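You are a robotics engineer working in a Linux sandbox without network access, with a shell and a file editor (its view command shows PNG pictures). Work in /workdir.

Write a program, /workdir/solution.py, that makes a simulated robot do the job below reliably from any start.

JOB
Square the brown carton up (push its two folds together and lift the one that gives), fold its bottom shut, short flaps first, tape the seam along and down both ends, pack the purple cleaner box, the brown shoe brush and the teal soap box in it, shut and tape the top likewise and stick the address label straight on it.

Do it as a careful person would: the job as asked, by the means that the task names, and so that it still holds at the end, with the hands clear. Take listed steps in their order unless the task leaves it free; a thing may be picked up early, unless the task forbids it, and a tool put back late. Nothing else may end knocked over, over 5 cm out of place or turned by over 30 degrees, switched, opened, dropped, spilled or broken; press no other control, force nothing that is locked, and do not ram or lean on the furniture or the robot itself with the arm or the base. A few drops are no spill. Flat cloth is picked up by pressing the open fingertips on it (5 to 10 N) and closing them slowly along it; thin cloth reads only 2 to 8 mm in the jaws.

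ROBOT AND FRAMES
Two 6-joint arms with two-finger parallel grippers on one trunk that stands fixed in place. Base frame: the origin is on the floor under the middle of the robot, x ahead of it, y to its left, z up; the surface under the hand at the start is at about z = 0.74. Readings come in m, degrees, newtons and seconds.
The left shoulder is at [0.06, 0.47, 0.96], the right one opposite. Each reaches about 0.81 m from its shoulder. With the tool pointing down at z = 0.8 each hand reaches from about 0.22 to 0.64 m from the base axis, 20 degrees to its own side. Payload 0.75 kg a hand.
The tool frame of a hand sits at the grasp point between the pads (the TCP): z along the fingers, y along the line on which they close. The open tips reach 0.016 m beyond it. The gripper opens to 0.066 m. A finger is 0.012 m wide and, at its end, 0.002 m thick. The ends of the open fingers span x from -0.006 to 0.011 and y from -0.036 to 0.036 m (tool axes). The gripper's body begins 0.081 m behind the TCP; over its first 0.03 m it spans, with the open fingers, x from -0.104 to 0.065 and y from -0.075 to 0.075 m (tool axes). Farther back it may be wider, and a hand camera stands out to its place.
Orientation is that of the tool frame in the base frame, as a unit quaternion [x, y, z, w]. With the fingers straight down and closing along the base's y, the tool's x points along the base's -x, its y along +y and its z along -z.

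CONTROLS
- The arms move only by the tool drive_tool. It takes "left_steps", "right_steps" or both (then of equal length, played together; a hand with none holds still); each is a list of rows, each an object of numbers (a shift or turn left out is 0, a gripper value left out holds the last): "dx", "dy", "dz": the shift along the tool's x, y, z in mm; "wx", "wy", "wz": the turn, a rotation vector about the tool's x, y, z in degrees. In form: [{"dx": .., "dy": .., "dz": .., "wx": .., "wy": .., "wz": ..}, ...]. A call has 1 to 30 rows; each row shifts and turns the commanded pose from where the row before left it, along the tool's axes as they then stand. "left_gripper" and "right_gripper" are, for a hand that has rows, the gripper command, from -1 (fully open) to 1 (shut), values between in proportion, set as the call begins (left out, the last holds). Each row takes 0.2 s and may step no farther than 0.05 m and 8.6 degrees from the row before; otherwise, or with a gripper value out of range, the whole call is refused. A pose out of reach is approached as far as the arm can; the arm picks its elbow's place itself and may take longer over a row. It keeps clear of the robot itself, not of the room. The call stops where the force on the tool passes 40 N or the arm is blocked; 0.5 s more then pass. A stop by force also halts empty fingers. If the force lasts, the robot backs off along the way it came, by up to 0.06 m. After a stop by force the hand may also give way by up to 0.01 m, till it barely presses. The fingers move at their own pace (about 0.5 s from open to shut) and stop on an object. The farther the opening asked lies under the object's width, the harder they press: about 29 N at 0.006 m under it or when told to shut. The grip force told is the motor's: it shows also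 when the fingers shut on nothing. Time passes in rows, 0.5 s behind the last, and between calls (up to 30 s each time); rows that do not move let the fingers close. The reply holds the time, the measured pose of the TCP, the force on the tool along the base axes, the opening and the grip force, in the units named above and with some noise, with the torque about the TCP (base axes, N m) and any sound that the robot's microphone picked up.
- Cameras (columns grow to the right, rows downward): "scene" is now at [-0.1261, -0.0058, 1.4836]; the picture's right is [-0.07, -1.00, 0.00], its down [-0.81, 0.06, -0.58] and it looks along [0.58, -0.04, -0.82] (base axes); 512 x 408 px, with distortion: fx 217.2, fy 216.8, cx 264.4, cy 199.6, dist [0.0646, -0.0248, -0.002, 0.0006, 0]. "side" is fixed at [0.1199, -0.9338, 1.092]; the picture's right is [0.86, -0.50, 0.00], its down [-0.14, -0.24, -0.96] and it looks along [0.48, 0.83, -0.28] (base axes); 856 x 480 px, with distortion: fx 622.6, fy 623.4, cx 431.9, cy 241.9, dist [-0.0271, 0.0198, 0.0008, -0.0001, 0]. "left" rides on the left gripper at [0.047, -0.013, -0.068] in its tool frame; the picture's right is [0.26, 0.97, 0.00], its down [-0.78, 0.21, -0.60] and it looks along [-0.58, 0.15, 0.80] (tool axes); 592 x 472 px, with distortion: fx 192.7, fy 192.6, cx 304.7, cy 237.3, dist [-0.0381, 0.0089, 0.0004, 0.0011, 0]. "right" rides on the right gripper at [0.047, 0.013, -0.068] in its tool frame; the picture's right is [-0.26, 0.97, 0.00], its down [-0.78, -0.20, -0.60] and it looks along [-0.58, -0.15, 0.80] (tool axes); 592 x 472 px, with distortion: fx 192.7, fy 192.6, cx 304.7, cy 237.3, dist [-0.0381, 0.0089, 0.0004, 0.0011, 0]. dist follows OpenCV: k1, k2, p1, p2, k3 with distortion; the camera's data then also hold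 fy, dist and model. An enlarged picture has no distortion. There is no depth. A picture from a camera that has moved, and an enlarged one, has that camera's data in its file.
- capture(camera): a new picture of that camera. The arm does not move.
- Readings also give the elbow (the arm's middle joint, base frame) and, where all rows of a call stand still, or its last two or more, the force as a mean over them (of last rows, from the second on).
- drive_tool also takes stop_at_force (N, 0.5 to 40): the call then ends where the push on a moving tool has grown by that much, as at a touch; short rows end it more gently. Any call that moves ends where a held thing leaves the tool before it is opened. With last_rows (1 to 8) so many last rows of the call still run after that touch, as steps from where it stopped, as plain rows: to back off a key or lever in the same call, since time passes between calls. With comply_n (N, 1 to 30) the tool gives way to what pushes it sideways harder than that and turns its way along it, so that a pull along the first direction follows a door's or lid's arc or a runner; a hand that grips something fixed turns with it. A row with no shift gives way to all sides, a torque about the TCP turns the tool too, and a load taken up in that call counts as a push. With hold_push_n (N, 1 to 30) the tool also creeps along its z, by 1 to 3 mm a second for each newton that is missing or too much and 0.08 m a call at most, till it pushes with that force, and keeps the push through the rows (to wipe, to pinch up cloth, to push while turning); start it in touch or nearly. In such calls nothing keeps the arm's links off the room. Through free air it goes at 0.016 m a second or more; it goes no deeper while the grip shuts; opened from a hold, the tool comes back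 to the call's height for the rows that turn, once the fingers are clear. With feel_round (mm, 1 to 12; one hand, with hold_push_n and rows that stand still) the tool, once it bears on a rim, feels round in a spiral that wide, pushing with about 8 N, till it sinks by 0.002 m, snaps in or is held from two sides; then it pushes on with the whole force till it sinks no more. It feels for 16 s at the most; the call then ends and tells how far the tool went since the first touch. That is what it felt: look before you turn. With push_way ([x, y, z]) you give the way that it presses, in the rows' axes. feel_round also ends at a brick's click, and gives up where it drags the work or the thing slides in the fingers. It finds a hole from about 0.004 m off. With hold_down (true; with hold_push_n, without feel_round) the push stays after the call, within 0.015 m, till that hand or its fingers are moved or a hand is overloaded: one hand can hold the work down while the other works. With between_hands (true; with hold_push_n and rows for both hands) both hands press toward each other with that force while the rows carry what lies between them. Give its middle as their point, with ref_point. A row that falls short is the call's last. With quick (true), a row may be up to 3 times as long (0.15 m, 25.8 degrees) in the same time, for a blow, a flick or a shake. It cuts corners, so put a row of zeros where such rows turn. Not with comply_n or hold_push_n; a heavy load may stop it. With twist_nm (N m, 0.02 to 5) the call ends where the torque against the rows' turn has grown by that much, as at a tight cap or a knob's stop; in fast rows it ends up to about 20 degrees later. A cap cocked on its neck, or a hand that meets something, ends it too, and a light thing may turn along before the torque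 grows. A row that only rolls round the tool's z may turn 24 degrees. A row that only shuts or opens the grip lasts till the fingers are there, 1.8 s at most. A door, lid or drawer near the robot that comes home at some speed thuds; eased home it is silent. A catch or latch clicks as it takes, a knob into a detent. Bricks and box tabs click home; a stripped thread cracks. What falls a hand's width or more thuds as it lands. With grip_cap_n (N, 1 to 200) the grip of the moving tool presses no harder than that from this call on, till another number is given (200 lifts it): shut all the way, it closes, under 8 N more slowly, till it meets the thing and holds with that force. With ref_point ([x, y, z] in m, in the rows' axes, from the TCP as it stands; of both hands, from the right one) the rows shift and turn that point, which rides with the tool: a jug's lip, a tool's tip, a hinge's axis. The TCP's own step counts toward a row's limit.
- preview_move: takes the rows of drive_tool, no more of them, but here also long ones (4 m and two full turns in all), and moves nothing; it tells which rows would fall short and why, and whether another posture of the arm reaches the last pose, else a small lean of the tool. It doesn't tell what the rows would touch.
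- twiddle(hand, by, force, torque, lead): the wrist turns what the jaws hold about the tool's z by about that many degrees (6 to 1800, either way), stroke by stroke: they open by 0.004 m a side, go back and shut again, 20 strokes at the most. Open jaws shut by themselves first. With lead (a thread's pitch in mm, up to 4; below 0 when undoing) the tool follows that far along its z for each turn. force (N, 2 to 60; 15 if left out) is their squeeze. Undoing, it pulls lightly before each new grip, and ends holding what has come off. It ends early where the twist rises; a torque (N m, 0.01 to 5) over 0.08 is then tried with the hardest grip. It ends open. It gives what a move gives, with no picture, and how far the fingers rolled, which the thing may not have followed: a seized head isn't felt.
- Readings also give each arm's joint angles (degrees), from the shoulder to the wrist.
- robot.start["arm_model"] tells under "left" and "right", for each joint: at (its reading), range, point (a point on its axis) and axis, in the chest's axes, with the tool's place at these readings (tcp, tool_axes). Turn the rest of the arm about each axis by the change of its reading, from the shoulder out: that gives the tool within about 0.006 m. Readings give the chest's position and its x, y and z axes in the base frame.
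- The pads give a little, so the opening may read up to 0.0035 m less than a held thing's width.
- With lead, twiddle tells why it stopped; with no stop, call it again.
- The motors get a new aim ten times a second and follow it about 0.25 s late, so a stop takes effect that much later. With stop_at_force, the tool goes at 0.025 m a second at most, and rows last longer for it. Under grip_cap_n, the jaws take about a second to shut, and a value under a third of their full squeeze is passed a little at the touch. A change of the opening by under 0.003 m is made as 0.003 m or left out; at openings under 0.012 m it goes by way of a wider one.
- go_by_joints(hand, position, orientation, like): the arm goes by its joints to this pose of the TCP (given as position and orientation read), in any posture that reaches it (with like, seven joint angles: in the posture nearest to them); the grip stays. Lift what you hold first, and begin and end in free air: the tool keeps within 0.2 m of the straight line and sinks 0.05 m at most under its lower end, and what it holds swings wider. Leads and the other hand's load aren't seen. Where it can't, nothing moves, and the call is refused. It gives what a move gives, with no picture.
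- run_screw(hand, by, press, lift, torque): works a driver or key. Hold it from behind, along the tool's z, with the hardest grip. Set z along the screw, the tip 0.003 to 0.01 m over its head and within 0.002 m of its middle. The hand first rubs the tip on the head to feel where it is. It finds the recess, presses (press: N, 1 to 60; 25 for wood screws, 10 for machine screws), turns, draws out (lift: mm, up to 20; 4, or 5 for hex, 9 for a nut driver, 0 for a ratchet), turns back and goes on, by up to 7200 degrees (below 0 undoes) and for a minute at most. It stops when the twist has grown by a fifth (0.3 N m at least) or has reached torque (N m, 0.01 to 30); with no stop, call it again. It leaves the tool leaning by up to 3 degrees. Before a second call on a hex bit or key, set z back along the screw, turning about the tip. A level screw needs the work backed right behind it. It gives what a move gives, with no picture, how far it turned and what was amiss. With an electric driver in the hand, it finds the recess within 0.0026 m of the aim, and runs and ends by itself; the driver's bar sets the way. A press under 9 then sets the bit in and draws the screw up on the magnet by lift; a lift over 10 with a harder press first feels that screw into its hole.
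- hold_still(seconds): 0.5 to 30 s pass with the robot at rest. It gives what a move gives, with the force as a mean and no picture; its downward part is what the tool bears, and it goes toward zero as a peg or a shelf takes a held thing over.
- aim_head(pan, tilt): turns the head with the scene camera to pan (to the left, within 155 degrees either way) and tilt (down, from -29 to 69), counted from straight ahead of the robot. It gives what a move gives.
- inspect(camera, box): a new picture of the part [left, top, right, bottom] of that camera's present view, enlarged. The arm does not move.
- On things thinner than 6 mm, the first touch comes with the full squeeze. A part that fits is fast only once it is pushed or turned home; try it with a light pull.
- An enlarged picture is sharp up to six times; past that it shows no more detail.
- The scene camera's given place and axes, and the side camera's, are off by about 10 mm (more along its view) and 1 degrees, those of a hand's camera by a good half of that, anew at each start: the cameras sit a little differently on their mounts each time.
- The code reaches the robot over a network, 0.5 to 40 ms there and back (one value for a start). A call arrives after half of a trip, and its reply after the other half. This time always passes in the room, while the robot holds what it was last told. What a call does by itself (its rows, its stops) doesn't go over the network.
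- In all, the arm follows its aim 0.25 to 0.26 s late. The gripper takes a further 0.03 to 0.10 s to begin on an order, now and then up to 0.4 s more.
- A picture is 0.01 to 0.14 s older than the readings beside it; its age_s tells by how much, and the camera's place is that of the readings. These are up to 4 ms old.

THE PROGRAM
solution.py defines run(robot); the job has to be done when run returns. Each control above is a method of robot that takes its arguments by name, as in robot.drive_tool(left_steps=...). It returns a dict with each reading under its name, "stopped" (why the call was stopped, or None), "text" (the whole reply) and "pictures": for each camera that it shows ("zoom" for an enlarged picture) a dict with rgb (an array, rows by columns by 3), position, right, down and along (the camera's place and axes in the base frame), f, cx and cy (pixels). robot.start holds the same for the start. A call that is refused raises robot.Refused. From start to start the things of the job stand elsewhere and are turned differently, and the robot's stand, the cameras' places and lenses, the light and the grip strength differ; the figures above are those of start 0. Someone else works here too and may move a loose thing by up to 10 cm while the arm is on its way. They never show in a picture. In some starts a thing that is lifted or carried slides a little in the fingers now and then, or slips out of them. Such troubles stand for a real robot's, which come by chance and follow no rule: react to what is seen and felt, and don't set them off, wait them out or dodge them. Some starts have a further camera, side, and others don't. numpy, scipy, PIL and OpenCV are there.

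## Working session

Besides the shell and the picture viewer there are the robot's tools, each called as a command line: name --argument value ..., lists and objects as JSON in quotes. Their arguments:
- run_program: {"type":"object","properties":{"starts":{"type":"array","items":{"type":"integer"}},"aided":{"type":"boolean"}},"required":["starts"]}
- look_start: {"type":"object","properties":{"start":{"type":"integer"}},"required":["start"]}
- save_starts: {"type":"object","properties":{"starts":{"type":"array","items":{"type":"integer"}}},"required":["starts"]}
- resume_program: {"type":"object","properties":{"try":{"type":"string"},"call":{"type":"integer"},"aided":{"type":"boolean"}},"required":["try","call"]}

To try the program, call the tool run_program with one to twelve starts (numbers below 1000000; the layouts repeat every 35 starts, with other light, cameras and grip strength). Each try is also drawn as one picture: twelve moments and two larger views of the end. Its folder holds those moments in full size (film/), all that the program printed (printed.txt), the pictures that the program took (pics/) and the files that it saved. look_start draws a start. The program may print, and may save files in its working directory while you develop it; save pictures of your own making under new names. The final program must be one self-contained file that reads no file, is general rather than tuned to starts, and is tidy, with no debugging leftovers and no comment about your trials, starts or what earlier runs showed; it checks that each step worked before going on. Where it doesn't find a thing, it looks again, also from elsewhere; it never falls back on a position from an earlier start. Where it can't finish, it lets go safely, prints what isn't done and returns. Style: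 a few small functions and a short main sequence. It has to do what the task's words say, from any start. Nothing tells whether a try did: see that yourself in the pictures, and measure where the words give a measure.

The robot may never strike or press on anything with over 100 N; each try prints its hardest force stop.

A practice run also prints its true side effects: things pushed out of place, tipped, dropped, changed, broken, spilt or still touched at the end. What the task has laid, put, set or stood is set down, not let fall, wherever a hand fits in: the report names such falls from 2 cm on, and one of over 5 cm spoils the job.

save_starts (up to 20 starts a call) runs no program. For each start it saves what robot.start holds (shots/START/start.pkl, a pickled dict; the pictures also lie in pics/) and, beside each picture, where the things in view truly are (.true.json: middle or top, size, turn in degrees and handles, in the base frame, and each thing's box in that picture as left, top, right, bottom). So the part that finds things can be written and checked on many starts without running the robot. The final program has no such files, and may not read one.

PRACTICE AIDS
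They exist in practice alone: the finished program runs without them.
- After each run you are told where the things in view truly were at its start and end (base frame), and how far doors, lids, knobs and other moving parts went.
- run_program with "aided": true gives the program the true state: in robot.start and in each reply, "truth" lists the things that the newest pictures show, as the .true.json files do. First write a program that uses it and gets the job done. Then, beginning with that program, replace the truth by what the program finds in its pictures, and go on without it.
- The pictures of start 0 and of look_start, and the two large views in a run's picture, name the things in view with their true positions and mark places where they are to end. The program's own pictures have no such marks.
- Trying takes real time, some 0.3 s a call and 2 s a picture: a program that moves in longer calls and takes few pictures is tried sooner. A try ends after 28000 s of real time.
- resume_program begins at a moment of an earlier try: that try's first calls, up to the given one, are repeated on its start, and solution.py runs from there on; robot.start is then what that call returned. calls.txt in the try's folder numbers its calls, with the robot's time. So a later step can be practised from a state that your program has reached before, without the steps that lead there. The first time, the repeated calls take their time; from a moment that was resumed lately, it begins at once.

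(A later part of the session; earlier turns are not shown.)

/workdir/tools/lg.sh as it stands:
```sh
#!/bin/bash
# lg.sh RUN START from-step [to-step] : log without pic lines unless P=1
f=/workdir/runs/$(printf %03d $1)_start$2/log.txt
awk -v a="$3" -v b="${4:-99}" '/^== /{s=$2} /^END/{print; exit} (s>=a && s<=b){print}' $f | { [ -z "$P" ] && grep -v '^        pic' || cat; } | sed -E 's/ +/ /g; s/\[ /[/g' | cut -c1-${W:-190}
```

```bash
cd /workdir; cat src/m_main.py src/b_robot.py
```

```text
# ------------------------------------------------------------------ the job

TRIES = 4


def tried(job, move):
    """Whether a move on the way out of trouble succeeded."""
    try:
        move()
    except (Failed, job.robot.Refused) as trouble:
        print(f"While letting go: {trouble}")
        return False
    return True


def let_go(job):
    """Sets down what the hands hold, and takes them out of the way."""
    rig = job.rig
    for _ in range(TRIES):
        if not job.put_back or not rig.holds() or tried(job, job.put_back):
            break
    job.put_back = None
    for move in (lambda: rig.grip({h: min(rig.width(h) + .03, OPEN) * (rig.width(h) > .002) for h in SIDE}),
                 lambda: rig.move(backed(rig.poses(), .04), step=.02),
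                 lambda: rig.move(at_least(rig.poses(), 1.03)),
                 lambda: rig.jump(LEFT, READY[LEFT]), lambda: rig.jump(RIGHT, READY[RIGHT])):
        tried(job, move)


def attempt(job, step, *arguments):
    """Does a step, with a few more tries if it fails."""
    for _ in range(TRIES):
        try:
            return step(job, *arguments)
        except (Failed, job.robot.Refused) as trouble:
            print(f"{step.__name__}: {trouble}")
            let_go(job)
    raise GaveUp


def seal_bottom(job):
    seal(job, shut_long_flaps)


def seal_top(job):
    seal(job, shut_top)


STEPS = [("look the table over", survey), ("clear the work place", clear_table),
         ("square the carton up", square_up), ("stand it on its top flaps", stand_up),
         ("fold the short bottom flaps", crease_bottom), ("turn it to the gun", turn_to_work),
         ("shut and tape the bottom", seal_bottom), ("turn it over", turn_over), ("open the top", open_top),
         *((f"pack the {name}", pack, name) for name in PACKING),
         ("fold the short top flaps", crease_top), ("shut and tape the top", seal_top),
         ("take the label", take_label), ("stick it on", lay_label), ("press it down", press_label)]


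def run(robot):
    job = Job(robot)
    for number, (_, step, *arguments) in enumerate(STEPS):
        try:
            attempt(job, step, *arguments)
        except GaveUp:
            print("Not done: " + "; ".join(name for name, *_ in STEPS[number:]))
            return
    let_go(job)


# ------------------------------------------------------------------ the arms

SHOULDER = {LEFT: vec(.06, .47, .96), RIGHT: vec(.06, -.47, .96)}
UPPER_ARM, FOREARM, HAND, KINK = .3059, .3, .2, 11.2
LIMITS = np.array([(-175, 175), (-104, 70), (2, 178), (-175, 175), (-105, 126), (-175, 175)])
PLAY = vec(.22, .75, .42, .31, .36, .3)     # friction keeps each joint this far behind its aim
STIFFNESS = vec(250, 265, 227, 25, 37, 25)  # N m per radian
FINGERTIP, OPEN = vec(.003, 0, .016), .066
DOWN = np.diag([-1.0, 1.0, -1.0])
REST = {LEFT: (vec(.28, .50, 1.05), DOWN), RIGHT: (vec(.28, -.55, 1.05), DOWN)}
READY = {LEFT: (vec(.28, .28, 1.04), DOWN), RIGHT: (vec(.28, -.36, 1.04), DOWN)}


def forward(hand, q):
    s = -SIDE[hand]
    upper, fore = rot_z(s * q[0]) @ rot_y(q[1] + KINK), rot_z(s * q[0]) @ rot_y(q[1] + q[2])
    R = fore @ rot_z(s * q[3]) @ rot_y(q[4]) @ rot_z(s * q[5])
    return SHOULDER[hand] + upper[:, 2] * UPPER_ARM + fore[:, 2] * FOREARM + R[:, 2] * HAND, R


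def place_of(hand, q, point):
    p, R = forward(hand, q)
    return p + R @ point


def to_wrist(hand, pose):
    return pose[0] - pose[1][:, 2] * HAND - SHOULDER[hand]


def inverse(hand, pose, near=None, flipped=False):
    """The joint angles for a pose, or None out of reach. Near, if given, decides on the wrist's posture."""
    d, s = to_wrist(hand, pose), -SIDE[hand]
    span = np.linalg.norm(d)
    if not .1 < span < UPPER_ARM + FOREARM - .002:
        return None
    pan, dip = np.degrees([math.atan2(d[1], d[0]), math.acos(d[2] / span)])
    upper = dip - math.degrees(math.acos((UPPER_ARM ** 2 + span ** 2 - FOREARM ** 2) / (2 * UPPER_ARM * span)))
    fore = dip + math.degrees(math.acos((FOREARM ** 2 + span ** 2 - UPPER_ARM ** 2) / (2 * FOREARM * span)))
    M = (rot_z(pan) @ rot_y(fore)).T @ pose[1]
    wrist = np.degrees([s * math.atan2(M[1, 2], M[0, 2]), math.acos(np.clip(M[2, 2], -1, 1)),
                        s * math.atan2(M[2, 1], -M[2, 0])])
    q = vec(s * pan, upper - KINK, fore - upper + KINK, *wrist)
    postures = q, wrap(q * vec(1, 1, 1, 1, -1, 1) + vec(0, 0, 0, 180, 0, 180))
    if near is None:
        return postures[flipped]
    return min((near + wrap(k - near) for k in postures), key=lambda k: np.abs(k - near).sum())


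def room(q):
    """How far the joints are from their ends."""
    return -99.0 if q is None else float(np.minimum(q - LIMITS[:, 0], LIMITS[:, 1] - q).min())


def off_platform(pose):
    """How much nearer the hand could come to the robot's own platform."""
    x, _, z = pose[0] - pose[1][:, 2] * .12
    return math.hypot(max(x - .17, 0), max(z - .83, 0)) - .09


def reachable(hand, pose):
    """Whether the arm gets there with room to spare."""
    q = inverse(hand, pose)
    return off_platform(pose) > 0 and room(q) > 5 and q[4] > 15 and np.linalg.norm(to_wrist(hand, pose)) < .594


def spare_reach(hand, pose):
    """Roughly how much farther the arm could go before it is stretched or a joint is at its end."""
    return min(.6 - np.linalg.norm(to_wrist(hand, pose)), room(inverse(hand, pose)) / 400)


def by_tip(point, R):
    return point - R @ FINGERTIP, R


def leaning(hand, pose, span=.588):
    """The pose, with the wrist leant toward the shoulder about the fingertips as far as the reach calls for."""
    tip = pose[0] + pose[1] @ FINGERTIP
    for _ in range(50):
        d = to_wrist(hand, pose)
        if np.linalg.norm(d) < span:
            break
        pose = by_tip(tip, turn(unit(np.cross(pose[1][:, 2], d))) @ pose[1])
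    return pose


def rolled_within(hand, pose, least, most):
    """The pose, turned about the fingers no more than it takes to keep the last joint between these angles."""
    q, middle = inverse(hand, pose), (least + most) / 2
    return pose if q is None else forward(hand, np.r_[q[:5], np.clip(middle + wrap(q[5] - middle), least, most)])


def raised(waypoint, by):
    """A waypoint that much higher, or shifted by that vector; the hands lean if they have to."""
    return {hand: leaning(hand, shifted(pose, by if np.ndim(by) else UP * by)) for hand, pose in waypoint.items()}


def at_least(waypoint, z):
    """A waypoint with the hands that are lower raised to this height."""
    return {hand: leaning(hand, shifted(pose, UP * max(0, z - pose[0][2]))) for hand, pose in waypoint.items()}


def backed(waypoint, by):
    """A waypoint drawn back along the fingers."""
    return {hand: leaning(hand, shifted(pose, -pose[1][:, 2] * by)) for hand, pose in waypoint.items()}


def pushing(waypoint, force, point=FINGERTIP):
    """The waypoint at which the soft joints make the hands push with this force at this point of the tool."""
    def beyond(hand, pose):
        q = inverse(hand, pose)
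        if q is None:
            return pose
        levers = np.degrees([place_of(hand, q + nudge, point) - place_of(hand, q, point) for nudge in np.eye(6)])
        return forward(hand, q + np.degrees(levers @ force / STIFFNESS))

    return {hand: beyond(hand, pose) for hand, pose in waypoint.items()}


def rows_between(a, b, step, angle):
    distance, rotation = np.linalg.norm(b[0] - a[0]), np.linalg.norm(turn_of(a[1].T @ b[1]))
    return max(1, math.ceil(max(distance / step, rotation / angle) - 1e-6))


class Arm:
    """Where one arm is meant to be, and what is known of its errors."""

    def __init__(self, hand, reply):
        self.hand = hand
        self.offset = np.zeros(6)           # true joint angles minus those read
        self.start_from(reply)

    def reading(self, reply):
        return np.delete(reply[f"{self.hand}_joint angles"], 2)

    def start_from(self, reply):
        self.joints = self.reading(reply) + self.offset
        self.way, self.bias = np.zeros(6), np.zeros(6)
        self.command = self.aim(self.joints)

    def aim(self, q):
        """The command that brings the arm to these joint angles in spite of its weight and friction."""
        upper, fore = sin(q[1] + KINK), sin(q[1] + q[2])
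        hand = fore * cos(q[4]) + cos(q[1] + q[2]) * cos(q[3]) * sin(q[4])
        sag = vec(0, 1.17 * upper + .68 * fore + .16 * hand, .32 * fore + .13 * hand, 0, 0, 0)
        play = PLAY + vec(0, .39 * abs(sag[1]), 0, 0, 0, 0)
        return forward(self.hand, q - self.offset + self.bias + play * self.way - sag)

    def aims(self, path):
        """The commands for a path of joint angles; the first one only takes up the play."""
        commands = []
        for q in path:
            self.way = np.where(np.abs(q - self.joints) > .02, np.sign(q - self.joints), self.way)
            commands += [self.aim(q)] if commands else [self.aim(self.joints), self.aim(q)]
            self.joints = q
        return commands

    def correct(self, error):
        """Pushes on the joints that fell short, and turns gently back those that went too far."""
        back = (error * self.way <= 0) & (np.abs(error) > .15)
        self.bias = np.clip(self.bias + np.where(back, .3, 1) * error, -3, 3)
        self.way = np.where(back, .5 * np.sign(error), self.way)

    def row(self, pose):
        p, R = self.command
        self.command = pose
        step = np.r_[R.T @ (pose[0] - p) * 1000, turn_of(R.T @ pose[1])]
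        return dict(zip(("dx", "dy", "dz", "wx", "wy", "wz"), step.tolist()))


class Rig:
    """Moves the hands to true poses. A waypoint is a dict with a pose for one hand or for each."""

    def __init__(self, robot):
        self.robot, self.reply, self.heard = robot, robot.start, []
        self.arms = {hand: Arm(hand, robot.start) for hand in SIDE}
        self.taken = {}                     # the least width of what each hand took last

    def joints(self, hand):
        return self.arms[hand].reading(self.reply) + self.arms[hand].offset

    def pose(self, hand):
        return forward(hand, self.joints(hand))

    def goal(self, hand):
        return forward(hand, self.arms[hand].joints)

    def poses(self):
        return {hand: self.pose(hand) for hand in SIDE}

    def lag(self, hand):
        """How far something keeps the hand from its goal."""
        return np.linalg.norm(self.pose(hand)[0] - self.goal(hand)[0])

    def width(self, hand):
        return self.reply[f"{hand}_gripper_width"]

    def holds(self):
        return any(self.width(hand) > least for hand, least in self.taken.items())

    def wait(self, seconds):
        self.reply = self.robot.hold_still(seconds=seconds)

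    def grip(self, widths):
        """Sets the opening of the jaws; 0 shuts them."""
        self.play({hand: [self.arms[hand].command] * 3 for hand in widths}, widths)

    def take(self, hands, least, most):
        """Shuts the jaws and checks that they hold something of about the right width."""
        self.grip(dict.fromkeys(hands, 0))
        self.taken = dict.fromkeys(hands, least)
        if not all(least < self.width(hand) < most for hand in hands):
            raise Failed("the jaws did not close on the thing")

    def move(self, *waypoints, step=.04, jaws=None, settle=False):
        """Moves along straight lines, by this step at most in each row."""
        paths = {hand: [self.arms[hand].joints] for waypoint in waypoints for hand in waypoint}
        for waypoint in waypoints:
            starts = {hand: forward(hand, path[-1]) for hand, path in paths.items()}
            rows = max(rows_between(starts[hand], pose, step, 7.5) for hand, pose in waypoint.items())
            for row, (hand, path) in itertools.product(range(rows), paths.items()):
                q = inverse(hand, blend(starts[hand], waypoint.get(hand, starts[hand]), (row + 1) / rows), path[-1])
                if room(q) < 1:
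                    raise Failed(f"the {hand} arm does not reach")
                path.append(q)
        self.follow(paths, jaws, settle)

    def swing(self, waypoint, point=np.zeros(3), jaws=None, settle=False, flipped=False):
        """Turns the wrist joints evenly to a pose, while a point in the tool's frame goes straight there."""
        ends = {hand: inverse(hand, pose, flipped=flipped) for hand, pose in waypoint.items()}
        for hand, q in ends.items():
            if room(q) < 1:
                raise Failed(f"the {hand} arm does not reach")
            self.arms[hand].bias *= .5
        rows = max(max(math.ceil(np.abs(q - self.arms[hand].joints).max() / 7),
                       rows_between(self.goal(hand), waypoint[hand], .04, 7.5)) for hand, q in ends.items())
        self.follow({hand: straightened(hand, np.linspace(self.arms[hand].joints, q, rows + 1), point)
                     for hand, q in ends.items()}, jaws, settle)

    def touch(self, waypoint):
        """Lowers the hands in small steps till they are held up; returns how far above these poses that is."""
        def heights():
            return {hand: self.pose(hand)[0][2] - pose[0][2] for hand, pose in waypoint.items()}

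        self.move(raised(waypoint, .008), step=.015)
        free = waypoint
        for height in np.arange(.004, -.021, -.004):
            before = heights()
            self.move(raised(free, height))
            now = heights()
            free = {hand: free[hand] for hand in free if now[hand] < max(before[hand] - .0015, height + .002)}
            if not free:
                return now
        raise Failed("the fingertips feel nothing")

    def follow(self, paths, jaws, settle):
        self.play({hand: self.arms[hand].aims(path[1:]) for hand, path in paths.items()}, jaws)
        for hand in paths:                  # the arm may have flipped its wrist on the way
            q = inverse(hand, self.goal(hand), self.joints(hand))
            self.arms[hand].joints = self.arms[hand].joints if q is None else q
        for _ in range(2 if settle else 0):
            off = [hand for hand in paths if self.lag(hand) > .002]
            for arm in map(self.arms.get, off):
                arm.correct(arm.joints - self.joints(arm.hand))
            if off:
                self.play({hand: [self.arms[hand].aim(self.arms[hand].joints)] for hand in off})

    def play(self, commands, jaws=None):
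        """Sends commanded poses as rows, in as many calls as they need."""
        jaws = jaws or {}
        count = max(map(len, commands.values()))
        commands = {hand: [self.arms[hand].command] * count for hand in jaws} | commands
        rows, last = [], {hand: self.arms[hand].command for hand in commands}
        for poses in zip(*commands.values()):
            poses = dict(zip(commands, poses))
            parts = max(rows_between(last[hand], pose, .049, 8.5) for hand, pose in poses.items())
            rows += [{h: blend(last[h], pose, (i + 1) / parts) for h, pose in poses.items()} for i in range(parts)]
            last = poses
        grippers = {f"{hand}_gripper": 1 - 2 * min(width / OPEN, 1) for hand, width in jaws.items()}
        for first in range(0, len(rows), 30):
            steps = {f"{h}_steps": [self.arms[h].row(row[h]) for row in rows[first:first + 30]] for h in commands}
            self.reply = self.robot.drive_tool(**steps, **grippers)
            self.heard += re.findall(r"\b(rip|snap)\b", self.reply["text"])
            trouble = self.reply["stopped"] or "out of reach" in self.reply["text"] and "a pose is out of reach"
            if trouble:
                for hand in SIDE if self.reply["stopped"] else commands:
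                    self.arms[hand].start_from(self.reply)
                raise (Stopped if "force" in trouble or "blocked" in trouble else Failed)(trouble)

    def jump(self, hand, pose, flipped=False):
        """Goes by the joints through free air; this also clears any drift of the commanded pose."""
        arm = self.arms[hand]
        q = inverse(hand, pose, flipped=flipped)
        p, R = forward(hand, q - arm.offset)
        self.reply = self.robot.go_by_joints(hand=hand, position=p.tolist(), like=np.insert(q, 2, 0).tolist(),
                                             orientation=Rotation.from_matrix(R).as_quat().tolist())
        arm.start_from(self.reply)
        if self.reply["stopped"]:
            raise Failed(self.reply["stopped"])
        arm.joints, arm.command = q, (p, R)


def straightened(hand, path, point):
    """A path of joint angles, with shoulder and elbow set so that a point in the tool's frame goes straight."""
    line = np.linspace(place_of(hand, path[0], point), place_of(hand, path[-1], point), len(path))
    for q, target in zip(path[1:-1], line[1:-1]):
        for _ in range(3):
            here = place_of(hand, q, point)
            J = np.column_stack([place_of(hand, q + nudge, point) - here for nudge in np.eye(6)[:3]])
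            q[:3] += np.linalg.solve(J.T @ J + 2e-7 * np.eye(3), J.T @ (target - here))
            q[2] = max(q[2], KINK + 15)
    return path
```

```bash
cd /workdir; cat src/e_eyes.py src/g_job.py; sed -n '/^ROLLER/,$p' src/d_things.py | head -120
```

```text
# ------------------------------------------------------------------ finding things

FINGER = {side: np.array([(x, side * y, z) for z, xs, ys in ((.016, (-.0013, .0087), (0,)),
                                                             (-.014, (-.012, .0137), (.002, .014)))
                          for x in xs for y in ys]) + vec(0, side * OPEN / 2, 0) for side in (1, -1)}


def middle_of(thing):
    corners = np.vstack(thing.solids())
    return (corners.min(0) + corners.max(0)) / 2


def votes_for(view, thing):
    contra = [kind for kind in thing.background if kind not in thing.colours]
    return view.votes(thing.colours, contra, .004 * view.scale(middle_of(thing)))


def ringed(view, thing):
    """A template that is +1 on the thing's silhouette and -1 on a ring round it."""
    mask = view.outline(thing.solids())
    return 2.0 * mask - cv2.dilate(mask, disc(min(.009 * view.scale(middle_of(thing)), 15)))


def fitted(view, guess):
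    """The thing near this guess whose silhouette fits the picture best."""
    votes, names = votes_for(view, guess), ("x", "y", "yaw") + guess.loose
    start = vec(*(getattr(guess, name) for name in names))

    def thing(values):
        return replace(guess, **dict(zip(names, values.tolist())))

    def score(values):
        return view.score(votes, thing(values).solids()) - 3 * np.abs(values - start)[3:].sum()

    return thing(climb(score, start, (.006, .006, 3) + (8,) * len(guess.loose)))


def searched(view, guess, reach):
    """The best place and yaw for a thing within this distance of the guess."""
    votes, middle, found = votes_for(view, guess), middle_of(guess), []
    for yaw in guess.yaws:
        thing = replace(guess, yaw=yaw)
        shift, score = best_shift(votes, ringed(view, thing), min(reach * view.scale(middle), 400))
        found.append((score, thing.moved(view.on_level(view.project(middle) + shift, middle[2]) - middle)))
    best = [fitted(view, thing) for _, thing in sorted(found, key=lambda item: -item[0])[:2]]
    return max(best, key=lambda thing: agreement(view, thing))


def agreement(view, thing):
    """1 where the picture shows just this silhouette, near 0 or below where it does not bear it out."""
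    votes, template = votes_for(view, thing), ringed(view, thing)
    pixels = view.project(np.vstack(thing.solids()))
    inside, ring = votes[template > 0], votes[template < 0]
    if (pixels < 0).any() or (pixels > view.size).any() or not len(ring) or (inside > 0).mean() < .3:
        return -1.0
    return 1 - 4 * (inside < 0).sum() / (inside != 0).sum() - 1.5 * (ring > 0).mean()


def fingertips(view, pose, reach):
    """Those of the two open fingertips that show clearly: each one's place in the tool's frame, and its pixel."""
    votes = np.where(view.kind == DARK, 1, -1).astype(np.float32)
    tips = {side: FINGER[side][:2].mean(0) for side in FINGER}
    scale, templates = view.scale(pose[0]), {}
    for side, tip in tips.items():
        window = np.zeros(view.kind.shape, np.uint8)
        cv2.circle(window, np.int32(view.project(pose[0] + pose[1] @ tip)).tolist(), int(.015 * scale), 1, -1)
        templates[side] = window * (2.0 * view.outline([FINGER[side] @ pose[1].T + pose[0]]) - 1)
    rough, _ = best_shift(votes, sum(templates.values()), reach * scale)
    found = []
    for side, template in templates.items():
        shift, score = best_shift(votes, np.roll(template, rough[::-1].astype(int), (0, 1)), .007 * scale)
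        if score > .8 * np.abs(template).sum():
            found.append((tips[side], view.project(pose[0] + pose[1] @ tips[side]) + rough + shift))
    return found


def mount_of(reply, hand):
    """The pose of a hand's camera in the tool's frame."""
    view, R = View(reply["pictures"][hand]), Rotation.from_quat(reply[f"{hand}_orientation"]).as_matrix()
    return R.T @ (view.origin - reply[f"{hand}_position"]), R.T @ view.axes


class Eyes:
    """The head camera, held still, and the cameras on the hands."""

    def __init__(self, rig):
        self.rig, self.robot, self.fix = rig, rig.robot, np.zeros(6)
        self.mount = {hand: mount_of(rig.robot.start, hand) for hand in SIDE}
        self.robot.aim_head(pan=0, tilt=52)
        self.whole = View(self.robot.capture(camera="scene")["pictures"]["scene"])

    def look(self, point, radius):
        """An enlarged picture of the surroundings of a point."""
        whole = self.whole
        half = whole.size * min(.5, radius * whole.scale(point) / whole.size[0])
        middle = np.clip(whole.project(point), half, whole.size - half)
        reply = self.robot.inspect(camera="scene", box=np.r_[middle - half, middle + half].astype(int).tolist())
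        return View(reply["pictures"]["zoom"], whole.white).corrected(self.fix)

    def from_hand(self, hand):
        view, (p, R) = View(self.robot.capture(camera=hand)["pictures"][hand], self.whole.white), self.rig.pose(hand)
        view.origin, view.axes = p + R @ self.mount[hand][0], R @ self.mount[hand][1]
        return view

    def views(self, thing):
        """Pictures that may show a thing: a close one, a wide one, and what the hands see."""
        radius = np.ptp(np.vstack(thing.solids()), axis=0).max() * .65 + .11
        yield self.look(middle_of(thing), radius)
        yield self.look(middle_of(thing), .55)
        for hand in SIDE:
            yield self.from_hand(hand)

    def find(self, guess, reach=.3):
        """The thing as it is now; it is looked for where it was, then all round, then from the hands."""
        for number, view in enumerate(self.views(guess)):
            thing = fitted(view, guess)
            if agreement(view, thing) < .7:
                thing = max(thing, searched(view, guess, reach), key=lambda t: agreement(view, t))
            if agreement(view, thing) > .45:
                closer = next(self.views(thing)) if number else view
                again = fitted(closer, thing)
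                return again if agreement(closer, again) > .45 else thing
        raise Failed(f"the {guess.name} is not to be seen")


def gun_in_tool(sag, skew, *shift):
    """The gun's pose in the tool's frame, once it has sagged about the jaws' axis and slewed between them."""
    axes = rot_y(-sag) @ rot_x(180) @ rot_z(-skew)
    return vec(*shift) - axes @ GUN_GRIP, axes


def held_gun(view, pose):
    """The place of the roller and the gun's axes in the tool's frame, as the hand's camera shows them."""
    reddish = (view.hue[..., 0] > .2) & (view.hue.sum(2) > .17) & (view.light > .06)
    red = np.where(reddish, 1, -1).astype(np.float32)
    whole = np.maximum(red, view.votes((TAPE,), (MAT, PALE)))

    def parts(values, *solids):
        p, R = gun_in_tool(*values)
        return [(solid @ R.T + p) @ pose[1].T + pose[0] for solid in solids]

    def score(values):
        return view.score(red, parts(values, HANDLE, HUB)) + .3 * view.score(whole, parts(values, ROLL))

    rough = sorted(itertools.product(range(-15, 66, 5), (-5, 3, 11), (-.01, .005, .02), (0,), (.006,)), key=score)
    best = max((climb(score, start, (2, 2, .003, .001, .002)) for start in rough[-4:]), key=score)
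    p, R = gun_in_tool(*best)
    return p + R @ ROLLER, R


def lined_up(view, pose, held):
    """The held gun, shifted and swung sideways till it matches the head camera's picture."""
    roller, axes = pose[0] + pose[1] @ held[0], pose[1] @ held[1]
    seen = np.where(view.kind == DARK, 0, np.clip((view.hue[..., 0] - .26) / .05, -1, 1)).astype(np.float32)
    area = (.01 * view.scale(roller)) ** 2

    def gun(x):
        return roller + axes[:, 2] * x[0], axes @ rot_y(x[1])

    def score(x):
        p, R = gun(x)
        solids = [(solid - ROLLER) @ R.T + p + view.axes[:, 1] * x[2] for solid in (HANDLE, ROLL, HUB, BAND)]
        return view.score(seen, solids) / area - (x[2] / .005) ** 2

    p, R = gun(climb(score, (0, 0, 0), (.006, 2, .004), 4))
    return pose[1].T @ (p - pose[0]), pose[1].T @ R


# ------------------------------------------------------------------ the table and what stands on it

STRIP = ("far end", "seam", "near end")


class Job:
    """The robot, and what is known of the things."""

    def __init__(self, robot):
        self.robot, self.rig = robot, Rig(robot)
        self.eyes = Eyes(self.rig)
        self.edge = self.clutter = self.label = self.gun = self.gun_place = self.carton = None
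        self.goods = {}                     # those that still lie on the table
        self.lifted = None                  # the name of the last one that was taken for packing
        self.bare = set(STRIP)              # what is still to be taped on the upper side
        self.put_back = None                # how to be rid of what the hands hold

    def find_carton(self, guess=None):
        self.carton = self.eyes.find(guess or self.carton)
        return self.carton

    def approach(self, thing, hover, **how):
        """Brings the hands to hover(thing) and returns the thing as seen then; follows it if it was moved."""
        for _ in range(4):
            self.rig.swing(hover(thing), **how)
            before, thing = thing, self.eyes.find(thing)
            if thing.is_at(before, .012, 8):
                return thing
        raise Failed(f"the {thing.name} does not stay put")

    def obstacles(self, but):
        """Points on everything on the table but this thing."""
        carton = self.carton.flat() if isinstance(self.carton, Sleeve) else self.carton
        things = [thing for thing in (carton, *self.goods.values()) if thing.name != but.name]
        return np.vstack([self.clutter, self.label.with_feeder(), *(thing.points() for thing in things)])


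def front_edge(view):
    """The x at which the table begins: there the mat begins, and is brighter than its own front face."""
    xs = np.arange(.17, .42, .003)
    grid = cuboid(xs, np.arange(-.44, .06, .02), (TABLE,))
    on_mat, light = (view.sample(image, grid).reshape(len(xs), -1) for image in (view.kind == MAT, view.light))
    first = xs[np.argmax(on_mat.mean(1) > .3)]
    level = np.percentile(light, 25, axis=1)
    return xs[2:-2][np.argmax((level[4:] - level[:-4]) * (np.abs(xs[2:-2] - first - .005) < .018))]


def clutter_in(view, edge):
    """Points over those parts of the left side of the table that are not bare."""
    covered = cv2.morphologyEx(1 - np.isin(view.kind, (MAT, PALE)).astype(np.uint8), cv2.MORPH_OPEN, disc(3))
    grid = cuboid(np.arange(edge + .02, .66, .01), np.arange(.2, .8, .01), (TABLE,))
    return grid[(view.sample(covered, grid) > 0) & np.isin(view.sample(view.kind, grid), (TEAL, DARK, TAPE, RED))]


def survey(job):
    rig, eyes = job.rig, job.eyes
    calibrate_mount(eyes, RIGHT)
    for hand in SIDE:
        rig.jump(hand, REST[hand])
    rig.grip(dict.fromkeys(SIDE, OPEN))
    calibrate_mount(eyes, RIGHT)
    calibrate(rig, eyes)
    rig.swing(REST)
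    left, middle, right = (eyes.look(vec(.45, y, TABLE), .44) for y in (.45, .1, -.33))
    job.edge = front_edge(right)
    job.clutter = clutter_in(left, job.edge) + UP * .04
    job.label = eyes.find(searched(middle, Label(.57, .1, 0), .25))
    job.goods = {good.name: eyes.find(searched(middle, good, .3)) for good in (CLEANER, BRUSH, SOAP)}
    job.gun = job.gun_place = eyes.find(searched(right, Gun(.45, -.45, 0), .3))
    job.find_carton(searched(right, Sleeve(.45, -.15, -90), .3))


def squaring_spot(job):
    """Where the flat carton lies well for both hands, clear of the gun."""
    gun = job.gun.points()
    for y in np.arange(-.11, .1, .01):
        spot = Sleeve(job.edge + .105, y, -90)
        hand = at_fold(spot, RIGHT, 35, .28, -.005)
        if spot.flat().distance(gun) > .025 and hand_clearance(hand, OPEN, gun) > .015:
            break
    return spot


def work_spot(job, legs):
    """Where the carton stands on its top flaps or on its bottom: in reach of both hands, clear of the feeder."""
    obstacles = np.vstack([job.obstacles(job.carton), job.gun.points()])
    grip, axes = gun_in_tool(40, 0, 0, 0, .006)

    def margin(box):
        turning = spit(box, box.middle - TABLE, 0, .08) if legs else spit(box, .054, 180, .08)
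        left = [turning[LEFT], spit(box, .195, 90, .066)[LEFT], folding(box, 100)[LEFT]]
        left += [on_long_flaps(box)[LEFT]] if legs else [packing_pose(box, good) for good in (CLEANER, SOAP)]
        right = [rolling(box, (grip + axes @ ROLLER, axes), *place) for place in ((.126, -.02, -4), (-.14, .02, 68))]
        gun_lane = Thing(*box.at(.135)[:2], box.yaw, (.1, .08, 0))
        return min(.025, *(spare_reach(LEFT, pose) for pose in left), *(spare_reach(RIGHT, pose) for pose in right),
                   *(hand_clearance(pose, OPEN, obstacles) for pose in turning.values()), box.distance(obstacles) - .005,
                   legs + min(gun_lane.distance(obstacles), hand_clearance(label_pinch(job.label), .03, box.points())))

    yaws = np.arange(-12, np.interp(job.edge, (.23, .33), (-25, -34)), -4)
    spots = [Box(job.edge + .108, y, yaw, legs=legs) for y in np.arange(-.11, .02, .02) for yaw in yaws]
    return max(spots, key=lambda box: margin(box) - abs(box.yaw + 20) * 2e-4 - abs(box.y + .05 + .03 * legs) * .02)
ROLLER = vec(.1415, -.0505, 0)              # gun axes: x to the nose, y to the roll's side, z out of the roll
GUN_GRIP = vec(-.044, -.0176, -.005)
HANDLE = cuboid((-.151, -.025), (-.0262, -.0102), (-.014, .018))
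ROLL = cylinder(.037, .007, .053, (-.023, .025))
HUB = cylinder(.037, .007, .0365, (.026,))
NOSE = cylinder(*ROLLER[:2], .0125, (-.023, .025))
BAND = np.vstack([NOSE, ROLL[[21, 51]]])


@dataclass(frozen=True)
class Gun(Thing):
    colours: tuple = (TAPE, RED)
    name: str = "tape gun"
    yaws = range(-180, 180, 12)

    def solids(self):
        return [self.place(part + UP * GUN_HEIGHT) for part in (HANDLE, ROLL)]

    def points(self):
        handle = np.vstack(np.linspace(HANDLE[:4], HANDLE[4:], 12))
        return self.place(np.vstack([handle, ROLL, NOSE]) + UP * GUN_HEIGHT)


@dataclass(frozen=True)
class Label(Thing):
    size: tuple = (.09, .06, .075)          # its height is that at which it lies
    colours: tuple = (PALE,)
    name: str = "label"
    yaws = range(-50, 51, 10)
    background = (MAT, CARD, DARK)

    def solids(self):
        return [super().solids()[0][1::2]]

    def with_feeder(self):
        """Points all over the label and the feeder that it sticks out of."""
        feeder = Thing(*self.at(.038)[:2], self.yaw, (.118, .12, .075))
        return np.vstack([self.points(), feeder.points()])


@dataclass(frozen=True)
class Brush(Thing):
    def solids(self):
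        """Only its wooden back shows clearly."""
        return [self.place(cuboid((-.05, .05), (-.0175, .0175), (0, .018)))]


CLEANER = Thing(.4, .15, 0, (.135, .042, .042), (PURPLE,), "cleaner box")
BRUSH = Brush(.4, .15, 0, (.104, .04, .033), (WOOD,), "shoe brush")
SOAP = Thing(.4, .15, 0, (.07, .045, .028), (TEAL,), "soap box")


def hand_clearance(pose, width, points):
    """How far the nearest of these points is from the hand with this opening; below 0 inside."""
    x, y, z = ((points - pose[0]) @ pose[1]).T
    taper = np.clip((.016 - z) / .055, 0, 1)
    fingers = np.max([np.abs(x - .002) - .006 - .02 * taper, np.abs(y) - width / 2 - .002 - .023 * taper, z - .016], 0)
    rail = np.max([np.abs(x) - .03, np.abs(y) - .075, z + .081, -.11 - z], 0)
    cameras = np.max([x - .062, -.11 - x, np.abs(y) - .03, z + .072, -.145 - z], 0)
    return np.min([fingers, rail, cameras], initial=1.0)
```

```bash
cd /workdir/tools; bash lg.sh 085 17 13 14 | cut -c1-220 | head -120
```

```text
lg.sh: line 3: printf: 085: invalid octal number
awk: fatal: cannot open file `/workdir/runs/000_start17/log.txt' for reading: No such file or directory
```

```bash
cd /workdir/tools; bash lg.sh 85 17 13 14 | cut -c1-200 | grep -v "^ *MOVE" | head -150; cat tail.py | head -150
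```

```text
END 648 843.0 c[0.351 -0.077 0.861] yaw-14.2 uz0.00 vz-1.00 th89 bb91 fb90 lb96 rb98
# ---- development only: logging, truth, resuming
import sys,pickle,glob,time,traceback,os
np.set_printoptions(precision=3,suppress=True,linewidth=200)
LOG=open('log.txt','a'); DATA=open('data.pkl','ab')
def log(*a): print(*a,file=LOG,flush=True)
def caller(skip=('move','swing','follow','play','grip','take','touch','wait','jump','roll','approach','call','f','find','look','views','from_hand','dev_find','<lambda>','see_gun','find_carton','<genexpr>','<dictcomp>','dev_gun','hover','line_up','dev_line')):
    f=sys._getframe(1); out=[]
    while f and len(out)<1:
        if f.f_code.co_name not in skip and f.f_code.co_name!='caller': out.append(f'{f.f_code.co_name}:{f.f_lineno-f.f_code.co_firstlineno}')
        f=f.f_back
    return out[0]
def cpose(T):
    th=[t['now'] if 'left' in n or 'right' in n else 180-t['now'] for n,t in T.items() if n.endswith(' wall')]; th=th[0] if th else 90
    e=vec(cos(th),0,sin(th)); n=vec(-sin(th),0,cos(th)); V=vec(0,1,0)
    mid={'front':-.075*e-vec(0,0,.002),'back':.075*e+vec(0,0,.002),'left':vec(-.11,0,0)+.002*n,'right':vec(.11,0,0)-.002*n}; P=[];Q=[]
    for k,m in mid.items():
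        w=T.get('brown carton' if k=='front' else f'brown carton {k} wall')
        if w: P.append(m); Q.append(w['centre'])
        for f,s in(('top',1),('bottom',-1)):
            t=T.get(f'brown carton {k} {f} flap')
            if t: P.append(m+V*s*(.046 if k in('front','back') else .042)); Q.append(t['pivot'])
    if len(P)<3: return None
    P,Q=np.array(P),np.array(Q); R=Rotation.align_vectors(Q-Q.mean(0),P-P.mean(0))[0].as_matrix(); return Q.mean(0)-R@P.mean(0),R,th
def carton_text(T):
    c=cpose(T)
    if not c: return '-'
    c,M,th=c; yaw=wrap(math.degrees(math.atan2(M[1,0],M[0,0]))+45,180)-45
    return f"c{c} yaw{yaw:.1f} uz{M[2,0]:.2f} vz{M[2,1]:.2f} th{th:.0f} "+' '.join(f"{n[13]}{n.split()[3][0]}{t['now']:.0f}" for n,t in sorted(T.items()) if n.endswith(' flap') and abs(t['now'])>4)
NAMES={'cleaner box':'purple cleaner box','shoe brush':'brown shoe brush','soap box':'teal soap box','label':'address label'}
class Spy:
    def __init__(s,robot): s.r=robot; s.start=robot.start; s.Refused=robot.Refused; s.n=0; s.T={}; s.job=None; s.last=robot.start; s.pics=-1; s.hp=0; s.t0=time.time()
    def call(s,name,**k):
        try: r=getattr(s.r,name)(**k)
        except s.Refused as e: log('   REFUSED',name,caller(),e); raise
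        s.n+=1; s.last=r if 'time_s' in r else s.last; s.pics+=name=='inspect'; s.hp+=name=='capture'
        if name in('capture','inspect') and 'truth' in r: s.T={t['name']:t for t in r['truth']}
        return r
    def __getattr__(s,name):
        def f(**k):
            r=s.call(name,**k)
            if name in('drive_tool','go_by_joints','hold_still') and s.job:
                rig=s.job.rig; rig.reply=r; who=caller(); hands=[h for h in SIDE if k.get(h+'_steps') or k.get('hand')==h]
                n=len(k.get(hands[0]+'_steps',[])) if hands else 0
                for h in hands: a=rig.arms[h]; pickle.dump((s.n,who,h,name,n,a.joints-a.offset,a.way,a.bias,inverse(h,a.command,a.reading(r)),a.reading(r),r[h+'_contact_force'],r[h+'_ft_torque'],r['stopped']),DATA); DATA.flush()
                heard=re.findall(r'heard[^\n]*',r['text'])
                log(f"{s.n:4d} {r['time_s']:6.1f} {who:20s} {name[0]}{n:<2d}",*[f"{h[0].upper()}{np.round(1000*(rig.pose(h)[0]-rig.goal(h)[0])).astype(int)} w{1000*rig.width(h):.0f} F{np.linalg.norm(r[h+'_contact_force']):.0f}" for h in hands],*heard,*re.findall(r'out of reach[^\n]*',r['text']),re.sub(r'the force on the tool passed its limit| ?\(the readings.*|; the commanded.*','',r['stopped'] or ''))
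                if CONFIG.get('snap')=='all' and who.split(':')[0] not in('calibrate','survey') or who.split(':')[0] in CONFIG.get('snap','').split():
                    if n>1 and getattr(s.job,'carton',None):
                        s.job.eyes.look(s.job.carton.at(z=.83) if 'good' not in who else rig.pose(LEFT)[0],.27); t=true_roller(s.job) if who.split(':')[0] in('far_end','near_end','tack') else None; log(f'        pic{s.pics}',carton_text(s.T)) if not t else log(f'     roller pic{s.pics} TRUE{np.round(1000*t[0]).astype(int)} {t[1]:.0f} lean{t[2]:.0f}',*re.findall(r'[fb][bt]\d+',carton_text(s.T)))
                        if CONFIG.get('side') and 'side' in s.start['pictures']: s.call('capture',camera='side')
            return r
        return f
_find=Eyes.find
def dev_find(self,guess,reach=.3):
    spy=self.robot; t0=time.process_time()
    try: t=_find(self,guess,reach)
    except Failed: log(f'     FIND FAILED pic{spy.pics}',guess,'|',carton_text(spy.T)); raise
    finally: FINDS.append((spy.pics,guess,locals().get('t'),self.fix,self.whole.white)); pickle.dump([(p,*[None if x is None else (type(x).__name__,vars(x)) for x in(g,f)],a,b) for p,g,f,a,b in FINDS],open('finds.pkl','wb'))
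    T=spy.T; txt=f"({t.x:.3f} {t.y:.3f} {t.yaw:.0f})"+''.join(f' {k}{getattr(t,k):.0f}' for k in t.loose)
    if t.name=='carton':
        c=cpose(T)
        if c: txt+=f" err{np.round(1000*((t.centre() if isinstance(t,Sleeve) else t.at(z=t.middle))-c[0])).astype(int)} | "+carton_text(T)
    else:
        k=T.get(NAMES.get(t.name)) or next((v for n,v in T.items() if t.name=='tape gun' and 'gun' in n and 'centre' in v),None)
        if k: txt+=f" err{np.round(1000*(t.at()-k['centre'])[:2]).astype(int)} {wrap(t.yaw-k['yaw']-90*(t.name=='label'),180):.0f} z{k['centre'][2]:.3f} tilt{k['tilt']}"
    log(f'     find pic{spy.pics} {caller()} {t.name}',txt,f'{time.process_time()-t0:.1f}s'); return t
FINDS=[]; Eyes.find=dev_find
_see=see_gun
def dev_gun(job):
    roller,axes=_see(job); p,R=job.rig.pose(RIGHT); k=next((v for n,v in job.robot.T.items() if 'gun' in n and 'centre' in v),None)
    log(f'     gun cap{job.robot.hp} sag{math.degrees(math.asin(axes[2,0])):.0f} skew{math.degrees(math.asin(axes[1,0])):.0f} roller{roller}',np.round(1000*(p+R@(roller-axes@ROLLER)-k['centre'])).astype(int) if k else '')
    return roller,axes
see_gun=dev_gun
def true_roller(job):
    spy=job.robot; box=job.carton; T=spy.T; k=T.get('red tape gun'); c=cpose(T)
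    if not(k and c and 'handles' in k): return None
    yaw=wrap(math.degrees(math.atan2(c[1][1,0],c[1][0,0]))+45,180)-45; ut,wt=heading(yaw); a=unit(vec(*k['centre'])-k['handles'][0])
    n=unit(np.cross(-wt,a)); ang=math.atan2(.0175,.0936); a2=a*math.cos(ang)-n*math.sin(ang); b2=np.cross(-wt,a2)
    r=k['centre']+a2*ROLLER[0]+b2*ROLLER[1]-c[0]-UP*.048
    return vec(r@ut,r@wt,r[2]),math.degrees(math.asin(a2@wt)),math.degrees(math.asin(a2@ut))
_line=Strip.line_up; LINES=[]
def dev_line(self):
    job=self.job; before=self.held; _line(self); spy=job.robot; box=job.carton; u,w=heading(box.yaw); B=np.array([u,w,UP]); p,R=job.rig.pose(RIGHT); t=true_roller(job)
    f=lambda h:f"{np.round(1000*B@(p+R@h[0]-box.at(z=box.top))).astype(int)} {math.degrees(math.asin(R@h[1][:,0]@w)):.0f}"
    log(f'     line pic{spy.pics} {f(before)} > {f(self.held)}',t and f"TRUE{np.round(1000*t[0]).astype(int)} {t[1]:.0f} lean{t[2]:.0f}")
    LINES.append((spy.pics,job.eyes.fix,job.eyes.whole.white,(p,R),before,vars(box),t)); pickle.dump(LINES,open('lines.pkl','wb'))
Strip.line_up=dev_line
_taped=taped; TAPED=[]
def taped(view,box,places):
    b=_taped(view,box,places); spy=SPY[0]; hand=view.size[0]>550
    log(f'     bare pic{spy.pics if not hand else "cap%d"%spy.hp}',{id(SEAM):'seam',id(NEAR_END):'near',id(FAR_END):'far'}[id(places)],''.join('.#'[int(k)] for k in b))
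    TAPED.append((hand,spy.pics,view.origin,view.axes,view.white,vars(box),places,b)); pickle.dump(TAPED,open('taped.pkl','wb')); return b
SPY=[]
def log_gun(job):
    spy=job.robot; job.eyes.look(vec(.45,-.2,TABLE),.6); k=spy.T.get('red tape gun')
    if not k and 'side' in spy.start['pictures']: spy.call('capture',camera='side'); k=spy.T.get('red tape gun')
    log(f'     GUN pic{spy.pics}',k and {a:b for a,b in k.items() if a in('centre','yaw','tilt','handles','size')},carton_text(spy.T))
_letgo=let_go
def let_go(job):
    slipped=job.put_back and not job.rig.holds(); _letgo(job)
    if slipped: log_gun(job)
_inside=shows_inside
def shows_inside(job,good):
    box=job.carton; _fh=job.eyes.from_hand; view=_fh(LEFT); job.eyes.from_hand=lambda h:view; r=_inside(job,good); del job.eyes.from_hand
    m=view.outline(Thing(box.x,box.y,box.yaw,(.22,.15,.04)).solids())
    log(f'     inside cap{job.robot.hp} {good.name} {r}',*[f"{g.name[:2]}{(cv2.morphologyEx(np.isin(view.kind,g.colours).astype(np.uint8),cv2.MORPH_OPEN,disc(2))*m).sum()/max(1,view.outline(in_carton(box,g).solids()).sum()):.2f}" for g in(CLEANER,BRUSH,SOAP)]); return r
def pack_state(o):
    if isinstance(o,Thing): return ('T',type(o).__name__,dict(vars(o)))
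    if isinstance(o,dict): return {k:pack_state(v) for k,v in o.items()}
    return o
def unpack_state(o):
    if isinstance(o,tuple) and len(o)==3 and isinstance(o[0],str) and o[0]=='T': return globals()[o[1]](**o[2])
    if isinstance(o,dict): return {k:unpack_state(v) for k,v in o.items()}
    return o
_print=print
def print(*a,**k):
    _print(*([str(a[0])[:90]] if 'file' not in k else a),**k)
    if 'file' not in k: log('!!',str(a[0])[:90])
TRIES=CONFIG.get('tries',2); _attempt=attempt; STATES=[]
def checkpoint(job,number,name):
        spy=job.robot; spy.job=job; log(f"== {number} {name} after call {spy.n} t={spy.last['time_s']} real {time.time()-spy.t0:.0f}")
        STATES.append(dict(number=number,n=spy.n,pics=spy.pics,t=spy.last['time_s'],pos=spy.last['left_position']+spy.last['right_position'],job=pack_state({k:v for k,v in vars(job).items() if k not in('robot','rig','eyes','put_back')}),
                           arms={h:dict(vars(x)) for h,x in job.rig.arms.items()},eyes=(job.eyes.fix,job.eyes.mount,dict(vars(job.eyes.whole)) if not STATES else None)))
        pickle.dump(STATES,open('states.pkl','wb'))
def attempt(job,step,*a):
    spy=job.robot; number=next((i for i,s in enumerate(STEPS) if s[1:]==(step,*a)),None)
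    if number is not None:
        checkpoint(job,number,step.__name__)
        if number==1: log('fix',job.eyes.fix*vec(1e3,1e3,1e3,1,1,1),*[x.offset for x in job.rig.arms.values()],job.eyes.mount[RIGHT][0],'edge',job.edge)
        if number>CONFIG.get('to',99): raise GaveUp
    return _attempt(job,step,*a)
_run=run
if os.path.exists('/workdir/tools/exp.py') and CONFIG.get('exp'): exec(open('/workdir/tools/exp.py').read())
def run(robot):
    spy=Spy(robot); s=robot.start; SPY.append(spy)
    try:
        if s['time_s']==0: return globals()[CONFIG['exp']](Job(spy)) if CONFIG.get('exp') else _run(spy)
        pos=s['left_position']+s['right_position']
        S=[(np.abs(np.subtract(x['pos'],pos)).max()+abs(x['t']-s['time_s'])*1e-4,f,x,X[0]) for f in glob.glob(f"/workdir/runs/{CONFIG.get('src',0):03d}_*/states.pkl") for X in [pickle.load(open(f,'rb'))] for x in X]
        d,f,x,first=min(S,key=lambda k:k[0]); log('state from',f,x['number'],d); spy.n=x['n']
        job=Job.__new__(Job); job.robot=spy; job.rig=Rig(spy); job.put_back=job.lifted=None; job.bare=set(STRIP); vars(job).update(unpack_state(x['job'])); job.gun_place=getattr(job,'gun_place',job.gun)
        for h,a in job.rig.arms.items(): vars(a).update(x['arms'][h])
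        e=job.eyes=Eyes.__new__(Eyes); e.rig,e.robot,e.fix,e.mount=job.rig,spy,*x['eyes'][:2]; e.whole=View.__new__(View); vars(e.whole).update(first['eyes'][2])
        spy.job=job
        if CONFIG.get('exp'): return globals()[CONFIG['exp']](job)
        for number,(_,step,*a) in enumerate(STEPS):
            if number>=x['number']: attempt(job,step,*a)
        let_go(job)
    except GaveUp: pass
    except Exception: log(traceback.format_exc()); _print(traceback.format_exc()[-600:])
```

```bash
cd /workdir/tools; cat lg.sh; grep -n "==\|!!\|bare" ../runs/085_start17/log.txt | cut -c1-120 | sed -n 1,200p | grep -v "seam" | head -60
```

```text
#!/bin/bash
# lg.sh RUN START from-step [to-step] : log without pic lines unless P=1
f=/workdir/runs/$(printf %03d $1)_start$2/log.txt
awk -v a="$3" -v b="${4:-99}" '/^== /{s=$2} /^END/{print; exit} (s>=a && s<=b){print}' $f | { [ -z "$P" ] && grep -v '^        pic' || cat; } | sed -E 's/ +/ /g; s/\[ /[/g' | cut -c1-${W:-190}
1:== 0 survey after call 2 t=1.3 real 3
23:== 1 clear_table after call 46 t=49.5 real 79
75:!! park: stopped in row 5 (left hand): the held thing left the tool; the commanded pose is no
99:== 2 square_up after call 119 t=170.1 real 226
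126:== 3 stand_up after call 145 t=220.0 real 296
144:== 4 crease_bottom after call 162 t=243.2 real 330
155:== 5 turn_to_work after call 172 t=265.4 real 363
170:== 6 seal_bottom after call 186 t=283.2 real 390
274:     bare pic90 near ##
302:     bare pic105 near ##
321:     bare piccap17 far ..
322:!! seal_bottom: no tape on the far end
376:     bare pic126 near ##
403:     bare pic141 near ##
421:     bare piccap27 far .#
422:!! seal_bottom: no tape on the far end
477:     bare pic162 near ##
505:     bare pic177 near ##
524:     bare piccap37 far .#
525:!! seal_bottom: no tape on the far end
581:     bare pic198 near ##
610:     bare pic213 near ##
629:     bare piccap47 far .#
630:!! seal_bottom: no tape on the far end
636:!! Not done: shut and tape the bottom; turn it over; open the top; pack the cleaner box; pack
```

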